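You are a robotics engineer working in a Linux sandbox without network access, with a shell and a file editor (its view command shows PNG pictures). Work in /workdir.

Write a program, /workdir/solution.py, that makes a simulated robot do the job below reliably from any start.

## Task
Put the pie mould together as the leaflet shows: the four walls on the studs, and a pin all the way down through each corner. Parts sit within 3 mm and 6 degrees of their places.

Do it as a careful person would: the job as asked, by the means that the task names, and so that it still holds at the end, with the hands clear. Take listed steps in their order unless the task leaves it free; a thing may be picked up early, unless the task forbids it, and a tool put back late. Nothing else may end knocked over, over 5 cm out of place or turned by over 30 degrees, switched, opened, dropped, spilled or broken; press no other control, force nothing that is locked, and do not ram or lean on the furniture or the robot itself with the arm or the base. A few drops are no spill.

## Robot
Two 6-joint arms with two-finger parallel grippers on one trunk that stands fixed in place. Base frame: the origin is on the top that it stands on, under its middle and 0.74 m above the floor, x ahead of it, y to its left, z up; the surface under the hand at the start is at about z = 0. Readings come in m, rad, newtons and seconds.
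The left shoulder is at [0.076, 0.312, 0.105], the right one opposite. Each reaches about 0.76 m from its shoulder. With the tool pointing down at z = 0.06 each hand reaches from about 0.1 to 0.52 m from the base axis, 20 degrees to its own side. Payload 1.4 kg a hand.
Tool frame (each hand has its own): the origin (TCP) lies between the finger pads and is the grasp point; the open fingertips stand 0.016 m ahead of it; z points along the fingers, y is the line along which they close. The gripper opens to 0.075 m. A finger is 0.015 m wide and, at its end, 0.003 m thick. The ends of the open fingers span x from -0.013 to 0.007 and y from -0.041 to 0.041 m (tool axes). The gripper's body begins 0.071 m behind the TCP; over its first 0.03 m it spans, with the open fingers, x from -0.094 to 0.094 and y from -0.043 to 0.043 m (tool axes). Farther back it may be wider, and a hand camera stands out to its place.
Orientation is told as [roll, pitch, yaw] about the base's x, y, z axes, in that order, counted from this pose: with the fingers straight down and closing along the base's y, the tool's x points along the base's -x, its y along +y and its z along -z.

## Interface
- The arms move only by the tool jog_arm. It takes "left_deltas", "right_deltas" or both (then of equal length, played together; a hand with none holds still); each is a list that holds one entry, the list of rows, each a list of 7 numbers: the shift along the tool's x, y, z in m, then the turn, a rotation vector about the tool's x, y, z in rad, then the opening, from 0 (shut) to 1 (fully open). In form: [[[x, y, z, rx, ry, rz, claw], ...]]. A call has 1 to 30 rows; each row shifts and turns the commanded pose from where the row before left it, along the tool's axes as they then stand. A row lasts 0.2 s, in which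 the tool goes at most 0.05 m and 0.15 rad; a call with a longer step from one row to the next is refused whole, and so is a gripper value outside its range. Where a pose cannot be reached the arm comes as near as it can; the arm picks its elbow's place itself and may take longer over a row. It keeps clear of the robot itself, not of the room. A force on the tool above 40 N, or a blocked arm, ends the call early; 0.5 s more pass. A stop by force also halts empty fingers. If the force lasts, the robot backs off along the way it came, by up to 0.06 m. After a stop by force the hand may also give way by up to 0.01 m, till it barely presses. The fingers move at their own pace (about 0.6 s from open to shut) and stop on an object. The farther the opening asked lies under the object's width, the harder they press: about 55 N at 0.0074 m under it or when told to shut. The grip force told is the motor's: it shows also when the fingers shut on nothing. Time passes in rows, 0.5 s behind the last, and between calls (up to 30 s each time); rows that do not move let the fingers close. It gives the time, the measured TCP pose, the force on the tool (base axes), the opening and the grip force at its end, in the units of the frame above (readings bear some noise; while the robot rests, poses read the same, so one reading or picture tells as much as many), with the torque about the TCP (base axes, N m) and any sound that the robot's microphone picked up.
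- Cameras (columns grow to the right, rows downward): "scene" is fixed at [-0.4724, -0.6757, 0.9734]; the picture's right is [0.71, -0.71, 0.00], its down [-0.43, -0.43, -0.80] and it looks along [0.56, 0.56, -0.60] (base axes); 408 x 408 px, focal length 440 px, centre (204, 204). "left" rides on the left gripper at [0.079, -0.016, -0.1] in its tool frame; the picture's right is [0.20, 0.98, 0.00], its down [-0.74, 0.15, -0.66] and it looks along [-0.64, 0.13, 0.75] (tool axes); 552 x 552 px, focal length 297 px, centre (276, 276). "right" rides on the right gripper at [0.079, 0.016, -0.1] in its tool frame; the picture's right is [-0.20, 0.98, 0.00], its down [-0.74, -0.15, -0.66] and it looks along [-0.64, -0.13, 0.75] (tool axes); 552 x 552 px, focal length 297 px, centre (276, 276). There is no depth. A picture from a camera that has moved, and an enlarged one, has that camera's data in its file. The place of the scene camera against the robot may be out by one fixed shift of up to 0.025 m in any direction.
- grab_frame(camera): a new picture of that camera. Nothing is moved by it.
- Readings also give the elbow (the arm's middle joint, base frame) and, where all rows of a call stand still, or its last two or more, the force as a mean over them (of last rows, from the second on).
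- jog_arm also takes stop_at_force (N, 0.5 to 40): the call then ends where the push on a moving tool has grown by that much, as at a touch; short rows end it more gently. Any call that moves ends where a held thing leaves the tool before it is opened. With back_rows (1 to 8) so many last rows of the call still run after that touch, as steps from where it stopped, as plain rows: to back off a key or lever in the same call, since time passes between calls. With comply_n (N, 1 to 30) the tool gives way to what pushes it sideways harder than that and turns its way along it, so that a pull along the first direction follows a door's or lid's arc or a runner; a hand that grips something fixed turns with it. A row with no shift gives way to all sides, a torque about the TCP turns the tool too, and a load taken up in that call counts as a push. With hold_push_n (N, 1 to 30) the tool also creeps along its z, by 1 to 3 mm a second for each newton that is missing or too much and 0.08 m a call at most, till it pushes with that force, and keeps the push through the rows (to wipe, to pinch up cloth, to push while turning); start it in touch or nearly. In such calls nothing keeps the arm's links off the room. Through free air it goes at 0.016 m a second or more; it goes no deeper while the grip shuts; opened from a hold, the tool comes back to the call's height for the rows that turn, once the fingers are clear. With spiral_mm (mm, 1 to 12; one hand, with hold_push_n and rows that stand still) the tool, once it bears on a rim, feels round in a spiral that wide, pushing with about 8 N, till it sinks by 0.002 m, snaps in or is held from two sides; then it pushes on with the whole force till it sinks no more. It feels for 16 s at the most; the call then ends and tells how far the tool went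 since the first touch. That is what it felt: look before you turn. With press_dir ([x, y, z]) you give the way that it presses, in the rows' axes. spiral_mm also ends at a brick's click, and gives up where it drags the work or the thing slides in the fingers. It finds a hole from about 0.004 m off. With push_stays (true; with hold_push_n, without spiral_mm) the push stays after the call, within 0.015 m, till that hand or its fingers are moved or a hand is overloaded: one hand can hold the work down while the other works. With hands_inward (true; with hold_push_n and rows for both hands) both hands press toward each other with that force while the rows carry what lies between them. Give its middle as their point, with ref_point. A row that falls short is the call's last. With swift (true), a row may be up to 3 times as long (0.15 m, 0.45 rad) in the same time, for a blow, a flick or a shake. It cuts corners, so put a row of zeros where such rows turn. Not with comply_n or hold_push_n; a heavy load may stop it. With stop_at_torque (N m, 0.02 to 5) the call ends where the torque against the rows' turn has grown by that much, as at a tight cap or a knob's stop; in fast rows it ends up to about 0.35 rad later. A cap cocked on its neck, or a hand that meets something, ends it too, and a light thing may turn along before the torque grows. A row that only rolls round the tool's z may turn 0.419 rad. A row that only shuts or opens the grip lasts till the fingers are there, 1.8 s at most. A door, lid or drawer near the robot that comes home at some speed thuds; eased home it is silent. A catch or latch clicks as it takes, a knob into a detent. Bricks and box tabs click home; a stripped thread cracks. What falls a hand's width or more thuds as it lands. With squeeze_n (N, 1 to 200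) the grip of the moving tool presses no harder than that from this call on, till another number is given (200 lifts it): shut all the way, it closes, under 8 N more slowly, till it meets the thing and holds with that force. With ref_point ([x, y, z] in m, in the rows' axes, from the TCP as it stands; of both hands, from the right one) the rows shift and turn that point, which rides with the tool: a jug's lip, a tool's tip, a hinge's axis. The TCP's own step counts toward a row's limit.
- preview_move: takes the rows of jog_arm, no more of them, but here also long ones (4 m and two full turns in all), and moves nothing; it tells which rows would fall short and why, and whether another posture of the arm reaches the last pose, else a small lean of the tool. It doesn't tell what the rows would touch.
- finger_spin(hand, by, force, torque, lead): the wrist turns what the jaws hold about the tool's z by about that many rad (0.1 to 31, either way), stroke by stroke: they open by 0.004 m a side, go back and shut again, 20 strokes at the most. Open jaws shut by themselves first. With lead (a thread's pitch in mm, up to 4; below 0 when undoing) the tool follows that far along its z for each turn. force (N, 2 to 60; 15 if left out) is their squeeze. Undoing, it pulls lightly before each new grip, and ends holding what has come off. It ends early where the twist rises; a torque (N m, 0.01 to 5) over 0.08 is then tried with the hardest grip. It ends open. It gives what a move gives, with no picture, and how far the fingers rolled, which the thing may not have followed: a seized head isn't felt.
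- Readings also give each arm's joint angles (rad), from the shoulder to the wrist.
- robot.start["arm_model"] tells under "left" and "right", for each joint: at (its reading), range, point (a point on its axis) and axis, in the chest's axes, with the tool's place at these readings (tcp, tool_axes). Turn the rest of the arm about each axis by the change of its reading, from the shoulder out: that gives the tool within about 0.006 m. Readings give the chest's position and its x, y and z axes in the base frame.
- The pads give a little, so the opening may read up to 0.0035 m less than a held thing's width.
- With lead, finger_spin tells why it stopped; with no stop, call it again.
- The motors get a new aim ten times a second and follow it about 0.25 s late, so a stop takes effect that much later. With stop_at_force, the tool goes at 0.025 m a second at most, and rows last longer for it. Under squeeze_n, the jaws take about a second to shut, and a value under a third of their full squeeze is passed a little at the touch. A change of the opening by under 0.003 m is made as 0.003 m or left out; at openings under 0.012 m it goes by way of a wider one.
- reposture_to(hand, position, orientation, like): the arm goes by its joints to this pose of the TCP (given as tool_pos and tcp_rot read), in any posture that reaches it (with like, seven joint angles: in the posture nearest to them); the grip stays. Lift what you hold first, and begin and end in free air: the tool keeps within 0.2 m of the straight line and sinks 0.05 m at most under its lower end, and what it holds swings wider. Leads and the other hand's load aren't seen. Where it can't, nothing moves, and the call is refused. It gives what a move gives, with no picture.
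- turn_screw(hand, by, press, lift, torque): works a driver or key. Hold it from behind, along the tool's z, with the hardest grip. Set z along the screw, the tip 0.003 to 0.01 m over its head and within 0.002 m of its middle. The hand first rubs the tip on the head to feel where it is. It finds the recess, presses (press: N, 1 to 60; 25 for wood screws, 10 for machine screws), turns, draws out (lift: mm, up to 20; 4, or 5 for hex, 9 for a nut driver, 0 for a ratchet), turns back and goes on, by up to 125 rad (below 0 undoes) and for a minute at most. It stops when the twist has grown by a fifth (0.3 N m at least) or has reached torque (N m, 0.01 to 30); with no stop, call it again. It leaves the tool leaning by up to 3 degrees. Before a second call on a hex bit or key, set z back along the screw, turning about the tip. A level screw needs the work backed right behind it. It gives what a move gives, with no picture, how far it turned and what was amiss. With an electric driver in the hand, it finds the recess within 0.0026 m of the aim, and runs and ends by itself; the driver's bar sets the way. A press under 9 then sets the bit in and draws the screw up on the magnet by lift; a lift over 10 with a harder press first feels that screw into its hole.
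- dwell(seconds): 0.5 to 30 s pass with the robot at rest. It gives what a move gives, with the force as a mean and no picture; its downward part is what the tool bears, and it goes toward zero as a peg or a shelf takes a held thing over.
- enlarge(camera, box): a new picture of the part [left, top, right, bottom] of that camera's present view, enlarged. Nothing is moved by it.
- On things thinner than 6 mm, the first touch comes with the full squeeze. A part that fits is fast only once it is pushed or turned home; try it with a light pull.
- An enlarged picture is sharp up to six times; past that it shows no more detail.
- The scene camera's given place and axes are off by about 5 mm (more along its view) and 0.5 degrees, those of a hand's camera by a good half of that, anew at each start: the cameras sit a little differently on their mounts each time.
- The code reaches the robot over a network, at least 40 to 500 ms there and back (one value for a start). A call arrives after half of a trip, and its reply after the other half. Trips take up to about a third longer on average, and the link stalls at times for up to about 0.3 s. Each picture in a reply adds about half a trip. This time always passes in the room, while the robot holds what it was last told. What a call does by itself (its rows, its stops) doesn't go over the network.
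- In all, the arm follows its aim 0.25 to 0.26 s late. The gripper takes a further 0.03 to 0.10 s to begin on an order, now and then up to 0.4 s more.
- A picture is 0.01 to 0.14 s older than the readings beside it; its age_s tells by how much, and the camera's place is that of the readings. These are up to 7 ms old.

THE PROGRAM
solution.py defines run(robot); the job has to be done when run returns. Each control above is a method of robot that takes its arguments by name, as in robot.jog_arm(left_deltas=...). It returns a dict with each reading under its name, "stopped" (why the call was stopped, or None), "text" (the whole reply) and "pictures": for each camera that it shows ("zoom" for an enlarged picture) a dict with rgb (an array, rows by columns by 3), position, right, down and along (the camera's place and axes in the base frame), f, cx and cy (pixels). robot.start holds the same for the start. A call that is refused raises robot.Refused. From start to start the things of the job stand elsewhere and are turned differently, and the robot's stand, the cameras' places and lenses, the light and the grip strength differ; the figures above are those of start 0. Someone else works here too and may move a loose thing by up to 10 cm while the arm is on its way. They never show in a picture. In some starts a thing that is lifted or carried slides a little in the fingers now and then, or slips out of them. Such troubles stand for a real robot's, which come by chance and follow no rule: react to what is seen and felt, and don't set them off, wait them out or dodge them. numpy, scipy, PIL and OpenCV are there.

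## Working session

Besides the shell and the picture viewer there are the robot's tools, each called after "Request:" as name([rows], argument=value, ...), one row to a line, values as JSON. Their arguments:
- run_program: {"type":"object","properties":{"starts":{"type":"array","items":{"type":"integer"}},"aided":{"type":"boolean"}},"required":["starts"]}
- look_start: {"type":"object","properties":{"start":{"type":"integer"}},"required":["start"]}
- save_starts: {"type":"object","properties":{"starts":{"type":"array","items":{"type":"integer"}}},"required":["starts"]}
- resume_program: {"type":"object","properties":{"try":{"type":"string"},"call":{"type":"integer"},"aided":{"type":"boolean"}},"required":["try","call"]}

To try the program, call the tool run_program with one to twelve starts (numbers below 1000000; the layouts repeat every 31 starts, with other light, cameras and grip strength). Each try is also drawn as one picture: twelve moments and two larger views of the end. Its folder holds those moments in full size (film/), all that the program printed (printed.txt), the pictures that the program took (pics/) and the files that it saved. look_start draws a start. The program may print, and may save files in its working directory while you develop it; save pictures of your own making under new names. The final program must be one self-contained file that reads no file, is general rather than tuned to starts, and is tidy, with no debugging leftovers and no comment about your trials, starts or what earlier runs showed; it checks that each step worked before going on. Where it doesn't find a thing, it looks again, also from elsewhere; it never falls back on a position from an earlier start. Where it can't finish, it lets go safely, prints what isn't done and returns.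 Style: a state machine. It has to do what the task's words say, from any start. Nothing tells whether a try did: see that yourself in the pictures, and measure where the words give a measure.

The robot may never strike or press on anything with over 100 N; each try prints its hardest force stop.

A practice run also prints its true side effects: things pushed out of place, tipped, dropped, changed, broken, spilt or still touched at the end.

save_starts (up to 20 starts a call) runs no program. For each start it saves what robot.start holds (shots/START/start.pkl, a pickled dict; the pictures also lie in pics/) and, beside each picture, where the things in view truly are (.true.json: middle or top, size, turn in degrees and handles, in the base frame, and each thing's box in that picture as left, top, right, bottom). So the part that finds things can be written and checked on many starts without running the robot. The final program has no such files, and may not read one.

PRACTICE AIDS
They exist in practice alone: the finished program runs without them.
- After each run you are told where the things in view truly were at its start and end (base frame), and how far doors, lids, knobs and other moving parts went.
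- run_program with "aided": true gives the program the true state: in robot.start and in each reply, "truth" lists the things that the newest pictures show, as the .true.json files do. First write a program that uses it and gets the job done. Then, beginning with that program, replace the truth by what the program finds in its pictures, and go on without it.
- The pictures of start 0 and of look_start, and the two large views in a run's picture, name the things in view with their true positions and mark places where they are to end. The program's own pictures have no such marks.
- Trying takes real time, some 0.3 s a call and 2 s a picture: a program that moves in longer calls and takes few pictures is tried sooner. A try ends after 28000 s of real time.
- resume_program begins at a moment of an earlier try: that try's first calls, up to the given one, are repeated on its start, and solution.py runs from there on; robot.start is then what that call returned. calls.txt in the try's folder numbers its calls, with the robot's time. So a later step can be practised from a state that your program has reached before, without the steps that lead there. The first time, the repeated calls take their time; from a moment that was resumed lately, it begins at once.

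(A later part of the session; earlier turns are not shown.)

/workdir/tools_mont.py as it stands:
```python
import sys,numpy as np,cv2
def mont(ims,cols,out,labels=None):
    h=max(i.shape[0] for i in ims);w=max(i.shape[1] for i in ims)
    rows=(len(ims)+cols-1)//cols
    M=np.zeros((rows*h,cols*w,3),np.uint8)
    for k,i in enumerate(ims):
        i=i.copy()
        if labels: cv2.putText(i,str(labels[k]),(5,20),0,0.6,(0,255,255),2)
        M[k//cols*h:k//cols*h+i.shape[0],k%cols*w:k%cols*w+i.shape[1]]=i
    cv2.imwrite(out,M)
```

View /workdir/tmp/a.png

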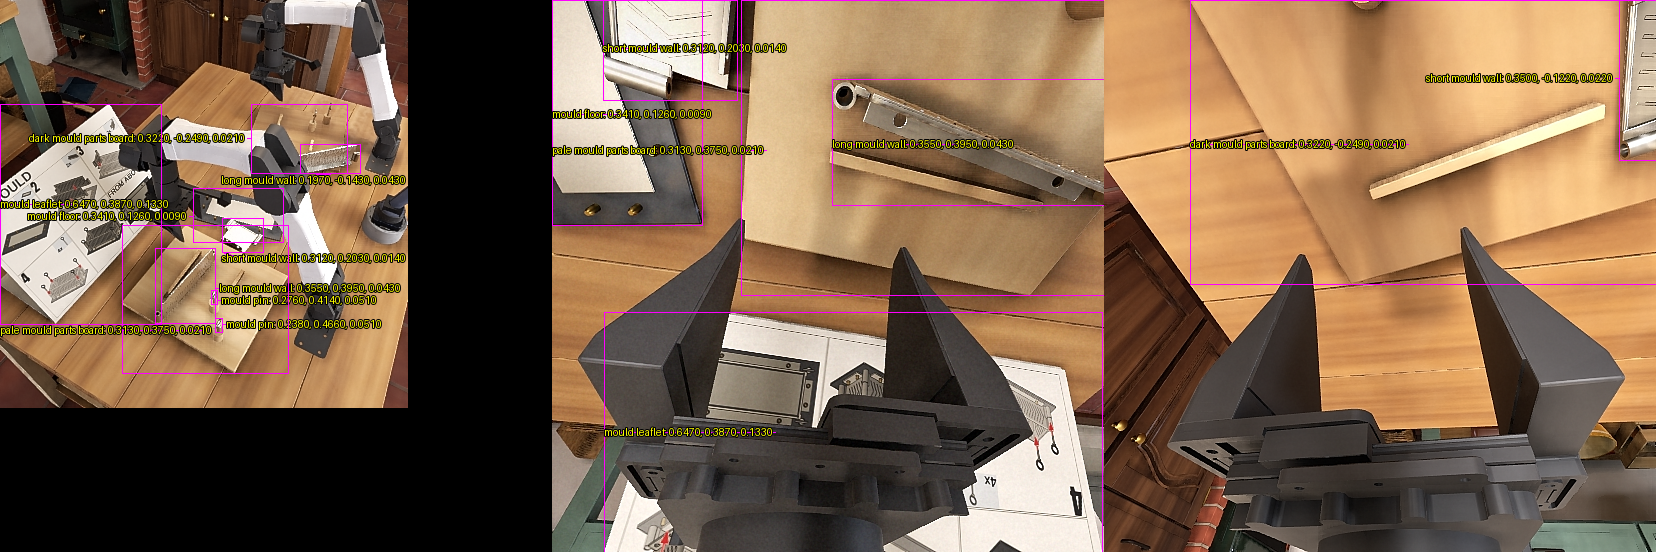

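View /workdir/tmp/b.png

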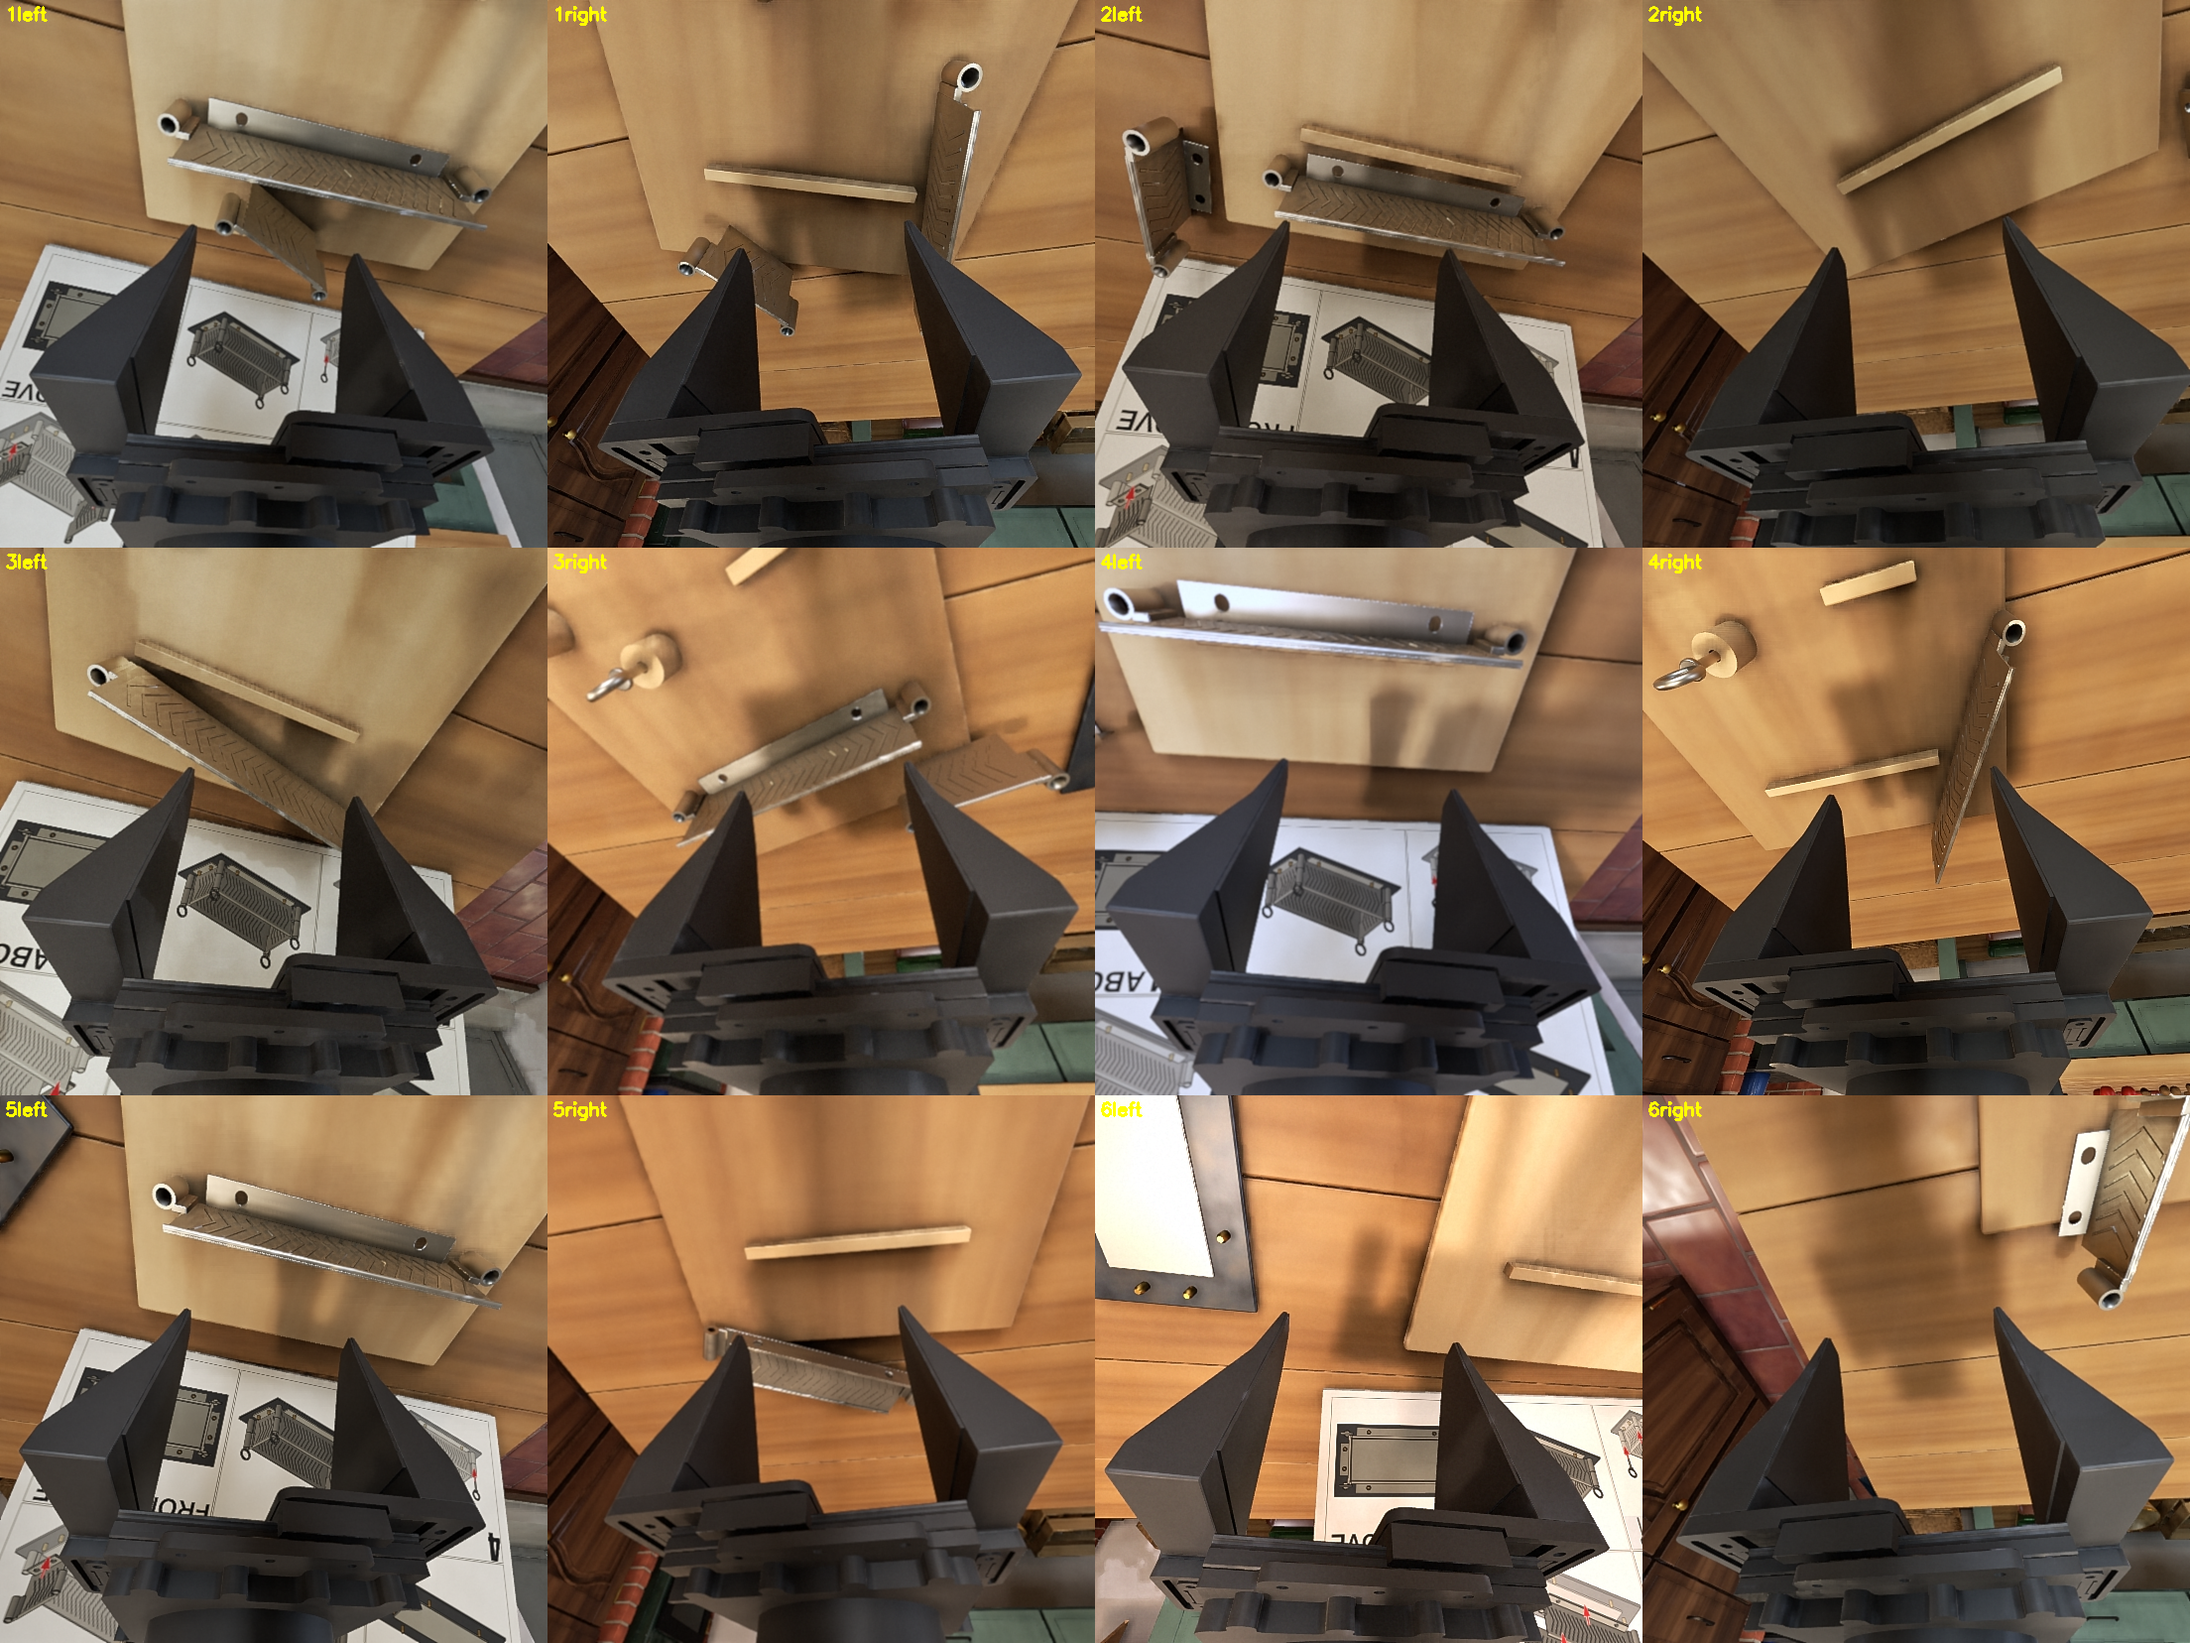

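```bash
cd /workdir; cat > solution.py <<'E'
import numpy as np, time, pickle
from scipy.spatial.transform import Rotation as Ro
R0=np.diag([-1.,1,-1])
def rot(rpy): return Ro.from_euler('xyz',rpy).as_matrix()@R0
def rpy(R): return Ro.from_matrix(R@R0).as_euler('xyz')
def run(robot):
    print([a for a in dir(robot) if not a.startswith('__')])
    print(robot.start.keys())
    print(robot.start.get('truth'))
    def show(r):
        print(r['text']); print(list(r.keys()), list(r.get('pictures',{}).keys()))
    t=time.time()
    r=robot.enlarge(camera='scene',box=[0,100,170,320]); show(r); print(time.time()-t)
    print({k:(v if k!='rgb' else v.shape) for k,v in r['pictures']['zoom'].items()})
    t=time.time()
    r=robot.jog_arm(left_deltas=[[[0,0,-0.03,0,0,0,1]]*4]); show(r); print(time.time()-t)
    t=time.time()
    r=robot.preview_move(left_deltas=[[[0,0,-0.03,0,0,0,1],[0,0,-0.5,0,0,0,1]]]); show(r); print(time.time()-t)
    t=time.time()
    r=robot.reposture_to(hand='left',position=[0.42,0.38,0.25],orientation=[0,-0.6,0]); show(r); print(time.time()-t)
    t=time.time()
    r=robot.grab_frame(camera='left'); show(r); print(time.time()-t)
    r=robot.enlarge(camera='left',box=[50,0,500,300]); show(r)
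    r=robot.reposture_to(hand='left',position=[0.40,0.14,0.15],orientation=[0,0,0]); show(r); print(time.time()-t)
    r=robot.grab_frame(camera='left'); show(r)
    r=robot.enlarge(camera='left',box=[150,0,426,276]); show(r)
    print({k:(v if k!='rgb' else v.shape) for k,v in r['pictures']['zoom'].items()})
    r=robot.enlarge(camera='left',box=[230,50,322,142]); show(r)
    print({k:(v if k!='rgb' else v.shape) for k,v in r['pictures']['zoom'].items()})
    print(r.get('truth'))
    t=time.time()
    r=robot.dwell(seconds=0.5); show(r); print(time.time()-t)
E
```

```text
(no output)
```

Request:
run_program(starts=[9], aided=true)

```text
start 9: the program crashed; ended at 4 s after 7 calls; force stops 0; side effects: none; picture: runs/004_start9/film.png
truly, at the start (base frame, m): mould floor middle [0.341, 0.126, 0.009], turned 10.0 degrees; long mould wall middle [0.355, 0.395, 0.043], turned 81.0 degrees; short mould wall middle [0.312, 0.203, 0.014], turned 172.0 degrees; mould pin middle [0.276, 0.414, 0.051], turned -93.0 degrees; mould pin middle [0.238, 0.466, 0.051], turned -93.0 degrees; long mould wall middle [0.197, -0.143, 0.043], turned -137.0 degrees; short mould wall middle [0.35, -0.122, 0.022], turned -168.0 degrees; dark mould parts board middle [0.322, -0.249, 0.021], turned -79.0 degrees; pale mould parts board middle [0.313, 0.375, 0.021], turned -93.0 degrees; mould leaflet middle [0.647, 0.387, 0.133], turned -94.0 degrees
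truly, at the end (base frame, m): mould floor middle [0.341, 0.126, 0.009], turned 10.0 degrees; long mould wall middle [0.355, 0.395, 0.043], turned 81.0 degrees; short mould wall middle [0.312, 0.203, 0.014], turned 172.0 degrees; mould pin middle [0.276, 0.414, 0.051], turned -93.0 degrees; mould pin middle [0.238, 0.466, 0.051], turned -93.0 degrees; short mould wall middle [0.35, -0.122, 0.022], turned -168.0 degrees; dark mould parts board middle [0.322, -0.249, 0.021], turned -79.0 degrees; pale mould parts board middle [0.313, 0.375, 0.021], turned -93.0 degrees; mould leaflet middle [0.647, 0.387, 0.133], turned -94.0 degrees
act_force', 'right_torque', 'right_grip_width', 'right_gripper_force', 'right_joint angles', 'right_elbow', "left joints allow a turn about the tool's z of", 'chest position', 'chest axes', 'truth', 'pictures'] []
1.6246964931488037
left hand would fall short: row 1, 2 (row 1: joint 4 at its end (1 is at the shoulder); short by 0.029 m and 0.0 rad; no clear posture reaches the last pose from here)
['stopped', 'text', 'left hand would fall short', 'truth', 'pictures'] []
0.5495541095733643
time_s: 2.8
left_tool_pos: [0.4197, 0.3793, 0.2539]
left_tcp_rot: [0.004, -0.607, -0.002]
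left_contact_force: [3.2, -0.1, 3.8]
left_torque: [0.01, 0.14, 0.09]
left_grip_width: 0.075
left_gripper_force: 0.0
left_joint angles: [-0.255, 0.086, 0.0, 1.279, 1.185, 1.429, -0.211]
left_elbow: [0.101, 0.3109, 0.368]
right_tool_pos: [0.3977, -0.2957, 0.1219]
right_tcp_rot: [0.006, 0.019, 0.0]
right_contact_force: [0.3, -0.1, 1.4]
right_torque: [-0.02, -0.01, 0.02]
right_grip_width: 0.075
right_gripper_force: 0.0
right_joint angles: [0.009, 0.45, 0.0, 1.288, 1.424, 1.566, 0.009]
right_elbow: [0.1949, -0.2991, 0.343]
chest position: [-0.0002, -0.0001, 0.1051]
chest axes: [[1.0, 0.0001, 0.0], [-0.0001, 1.0, 0.0], [0.0, 0.0, 1.0]]
['stopped', 'text', 'time_s', 'left_tool_pos', 'left_tcp_rot', 'left_contact_force', 'left_torque', 'left_grip_width', 'left_gripper_force', 'left_joint angles', 'left_elbow', 'right_tool_pos', 'right_tcp_rot', 'right_contact_force', 'right_torque', 'right_grip_width', 'right_gripper_force', 'right_joint angles', 'right_elbow', 'chest position', 'chest axes', 'truth', 'pictures'] []
1.3273961544036865
taken
['stopped', 'text', 'taken', 'truth', 'pictures'] ['left']
2.1679317951202393
1.23 times; it has an f, cx and cy of its own
['stopped', 'text', '1.23 times; it has an f, cx and cy of its own', 'truth', 'pictures'] ['zoom']
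Traceback (most recent call last):
  File "solution.py", line 24, in run
    r=robot.reposture_to(hand='left',position=[0.40,0.14,0.15],orientation=[0,0,0]); show(r); print(time.time()-t)
Refused: it found no way there; nothing moved
```

```bash
cd /workdir; ls -R runs/004_start9; cat runs/004_start9/calls.txt; cut -c1-1500 runs/004_start9/printed.txt | head -70
```

```text
runs/004_start9:
calls.txt
film
film.png
pics
printed.txt
solution.py

runs/004_start9/film:
00_0s.png
01_0s.png
02_0s.png
03_0s.png
04_0s.png
05_0s.png
06_4s.png
07_4s.png
08_4s.png
09_4s.png
10_4s.png
11_4s.png

runs/004_start9/pics:
000_left.json
000_left.png
000_right.json
000_right.png
000_scene.json
000_scene.png
001_zoom.json
001_zoom.png
005_left.json
005_left.png
006_zoom.json
006_zoom.png
1 0.2 s enlarge
2 1.4 s jog_arm
3 1.6 s preview_move
4 2.8 s reposture_to
5 3.0 s grab_frame
6 3.4 s enlarge
['Refused', '_answer', '_n', 'start']
dict_keys(['stopped', 'text', 'time_s', 'left_tool_pos', 'left_tcp_rot', 'left_contact_force', 'left_torque', 'left_grip_width', 'left_gripper_force', 'left_joint angles', 'left_elbow', 'right_tool_pos', 'right_tcp_rot', 'right_contact_force', 'right_torque', 'right_grip_width', 'right_gripper_force', 'right_joint angles', 'right_elbow', 'chest position', 'chest axes', 'truth', 'pictures', 'arm_model'])
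[{'name': 'mould floor', 'centre': [0.341, 0.126, 0.009], 'size': [0.234, 0.12, 0.017], 'yaw': 10.0, 'tilt': 0, 'foot_top_z': [0.0, 0.017]}, {'name': 'long mould wall', 'centre': [0.355, 0.395, 0.043], 'size': [0.209, 0.019, 0.062], 'yaw': 81.0, 'tilt': 0, 'foot_top_z': [0.012, 0.074]}, {'name': 'short mould wall', 'centre': [0.312, 0.203, 0.014], 'size': [0.098, 0.019, 0.062], 'yaw': 172.0, 'tilt': 85, 'foot_top_z': [0.0, 0.027]}, {'name': 'mould pin', 'centre': [0.276, 0.414, 0.051], 'size': [0.024, 0.01, 0.079], 'yaw': -93.0, 'tilt': 2, 'foot_top_z': [0.012, 0.091]}, {'name': 'mould pin', 'centre': [0.238, 0.466, 0.051], 'size': [0.024, 0.01, 0.079], 'yaw': -93.0, 'tilt': 2, 'foot_top_z': [0.012, 0.091]}, {'name': 'long mould wall', 'centre': [0.197, -0.143, 0.043], 'size': [0.209, 0.019, 0.062], 'yaw': -137.0, 'tilt': 0, 'foot_top_z': [0.012, 0.074]}, {'name': 'short mould wall', 'centre': [0.35, -0.122, 0.022], 'size': [0.098, 0.019, 0.062], 'yaw': -168.0, 'tilt': 90, 'foot_top_z': [0.012, 0.031]}, {'name': 'dark mould parts board', 'centre': [0.322, -0.249, 0.021], 'size': [0.26, 0.29, 0.042], 'yaw': -79.0, 'tilt': 0, 'foot_top_z': [0.0, 0.042]}, {'name': 'pale mould parts board', 'centre': [0.313, 0.375, 0.021], 'size': [0.26, 0.29, 0.042], 'yaw': -93.0, 'tilt': 0, 'foot_top_z': [0.0, 0.042]}, {'name': 'mould leaflet', 'centre': [0.647, 0.387, 0.133], 'size': [0.42, 0.193, 0.265], 'yaw': -94.0, 'tilt': 0, 'foot_top_z': [0.0, 0.265]}]
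1.85 times; it has an f, cx and cy of its own
['stopped', 'text', '1.85 times; it has an f, cx and cy of its own', 'truth', 'pictures'] ['zoom']
1.4074180126190186
{'position': array([0.0716, 0.7804, 0.8377]), 'right': array([-0.8798, -0.4754,  0.    ]), 'down': array([-0.3549,  0.6568, -0.6653]), 'along': array([ 0.3163, -0.5853, -0.7466]), 'f': 756.4, 'cx': 378.3, 'cy': 192.9, 'age_s': 0.12, 'rgb': (408, 408, 3)}
time_s: 1.4
left_tool_pos: [0.4102, 0.2964, 0.1498]
left_tcp_rot: [-0.005, -0.049, 0.0]
left_contact_force: [-3.4, -0.4, -2.8]
left_torque: [0.01, -0.33, -0.01]
left_grip_width: 0.075
left_gripper_force: 0.0
left_joint angles: [0.007, 0.45, 0.0, 1.166, 1.477, 1.567, 0.007]
left_elbow: [0.1952, 0.2991, 0.343]
left hand out of reach, approached as far as the arm can: row 2 (row 2: joint 4 at its end (1 is at the shoulder); short by 0.016 m and 0.0 rad)
right_tool_pos: [0.3978, -0.2965, 0.1218]
right_tcp_rot: [0.006, 0.019, -0.002]
right_contact_force: [0.1, -0.3, 0.4]
right_torque: [-0.01, 0.01, -0.02]
right_grip_width: 0.075
right_gripper_force: 0.1
right_joint angles: [0.007, 0.45, 0.0, 1.288, 1.424, 1.566, 0.009]
right_elbow: [0.1949, -0.2991, 0.343]
left joints allow a turn about the tool's z of: [2.094, -2.094]
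chest position: [-0.0002, -0.0001, 0.1051]
chest axes: [[1.0, 0.0, 0.0], [0.0, 1.0, 0.0], [0.0, 0.0, 1.0]]
['stopped', 'text', 'time_s', 'left_tool_pos', 'left_tcp_rot', 'left_contact_force', 'left_torque', 'left_grip_width', 'left_gripper_force', 'left_joint angles', 'left_elbow', 'left hand out of reach, approached as far as the arm can', 'right_tool_pos', 'right_tcp_rot', 'right_contact_force', 'right_torque', 'right_grip_width', 'right_gripper_force', 'right_joint angles', 'right_elbow', "left joints allow a turn about the tool's z of", 'chest position', 'chest axes', 'truth', 'pictures'] []
1.6246964931488037
left hand would fall short: row 1, 2 (row 1: joint 4 at its end (1 is at the shoulder); short by 0.029 m and 0.0 rad; no clear posture reaches the last pose from here)
['stopped', 'text', 'left hand would fall short', 'truth', 'pictures'] []
0.5495541095733643
time_s: 2.8
left_tool_pos: [0.4197, 0.3793, 0.2539]
left_tcp_rot: [0.004, -0.607, -0.002]
left_contact_force: [3.2, -0.1, 3.8]
left_torque: [0.01, 0.14, 0.09]
left_grip_width: 0.075
left_gripper_force: 0.0
left_joint angles: [-0.255, 0.086, 0.0, 1.279, 1.185, 1.429, -0.211]
left_elbow: [0.101, 0.3109, 0.368]
right_tool_pos: [0.3977, -0.2957, 0.1219]
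right_tcp_rot: [0.006, 0.019, 0.0]
right_contact_force: [0.3, -0.1, 1.4]
right_torque: [-0.02, -0.01, 0.02]
right_grip_width: 0.075
right_gripper_force: 0.0
right_joint angles: [0.009, 0.45, 0.0, 1.288, 1.424, 1.566, 0.009]
right_elbow: [0.1949, -0.2991, 0.343]
chest position: [-0.0002, -0.0001, 0.1051]
chest axes: [[1.0, 0.0001, 0.0], [-0.0001, 1.0, 0.0], [0.0, 0.0, 1.0]]
['stopped', 'text', 'time_s', 'left_tool_pos', 'left_tcp_rot', 'left_contact_force', 'left_torque', 'left_grip_width', 'left_gripper_force', 'left_joint angles', 'left_elbow', 'right_tool_pos', 'right_tcp_rot', 'right_contact_force', 'right_torque', 'right_grip_width', 'right_gripper_force', 'right_joint angles', 'right_elbow', 'chest position', 'chest axes', 'truth', 'pictures'] []
1.3273961544036865
taken
['stopped', 'text', 'taken', 'truth', 'pictures'] ['left']
2.1679317951202393
1.23 times; it has an f, cx and cy of its own
['stopped', 'text', '1.23 times; it has an f, cx and cy of its own', 'truth', 'pictures'] ['zoom']
Traceback (most recent call last):
  File "solution.py", line 24, in run
    r=robot.reposture_to(hand='left',position=[0.40,0.14,0.15],orientation=[0,0,0]); show(r); print(time.time()-t)
```

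View /workdir/runs/004_start9/film.png

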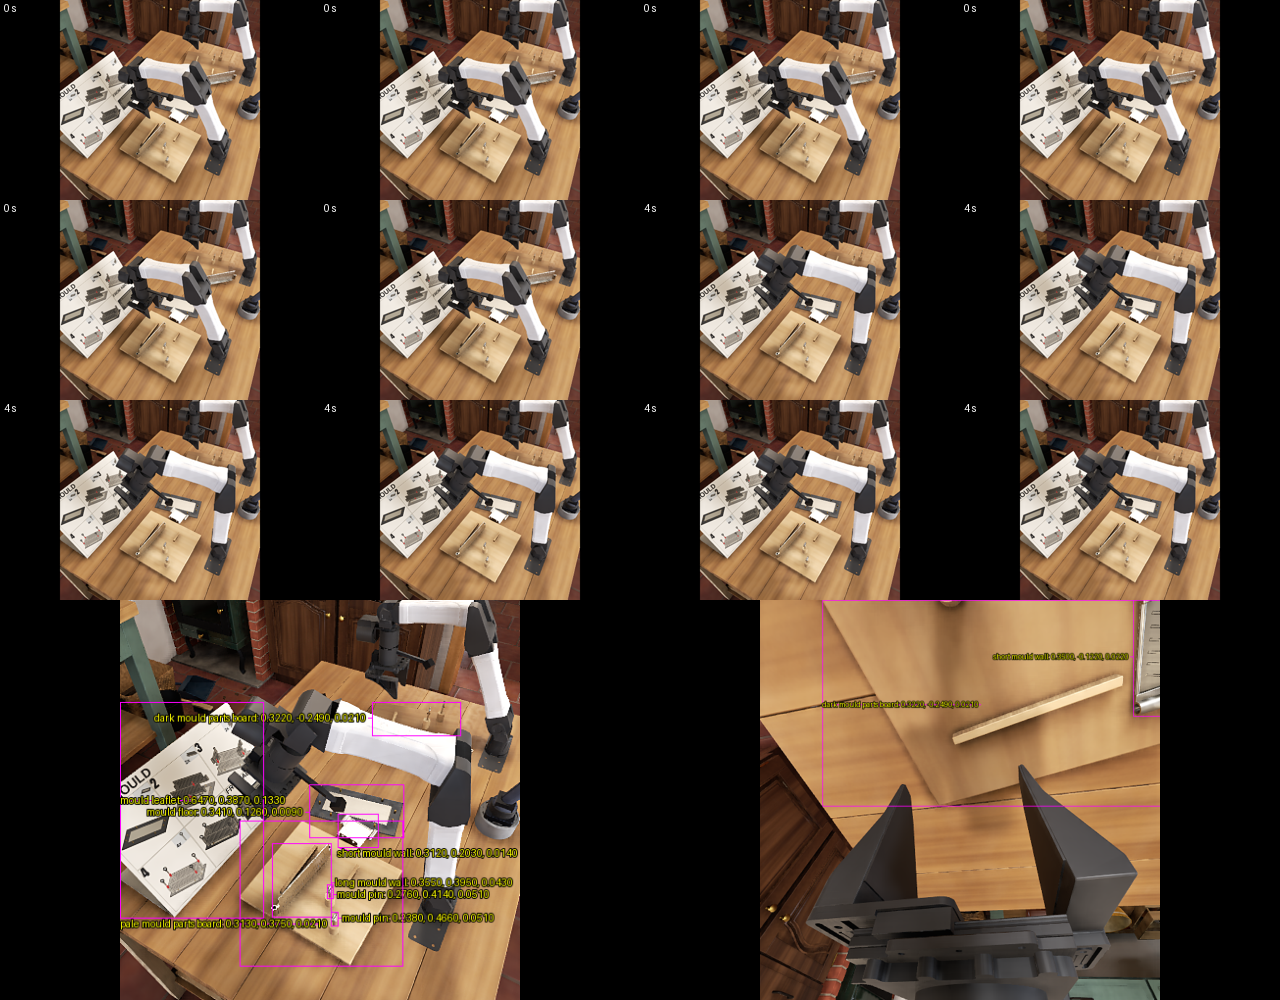

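```bash
cd /workdir; python3 -c "
import cv2
from tools_mont import *
p='runs/004_start9/pics/'
mont([cv2.resize(cv2.imread(p+'001_zoom.png'),(816,816)),cv2.resize(cv2.imread(p+'005_left.png')[::-1,::-1],(816,816)),cv2.resize(cv2.imread(p+'006_zoom.png')[::-1,::-1],(816,816))],3,'tmp/a.png')
"
```

```text
(no output)
```

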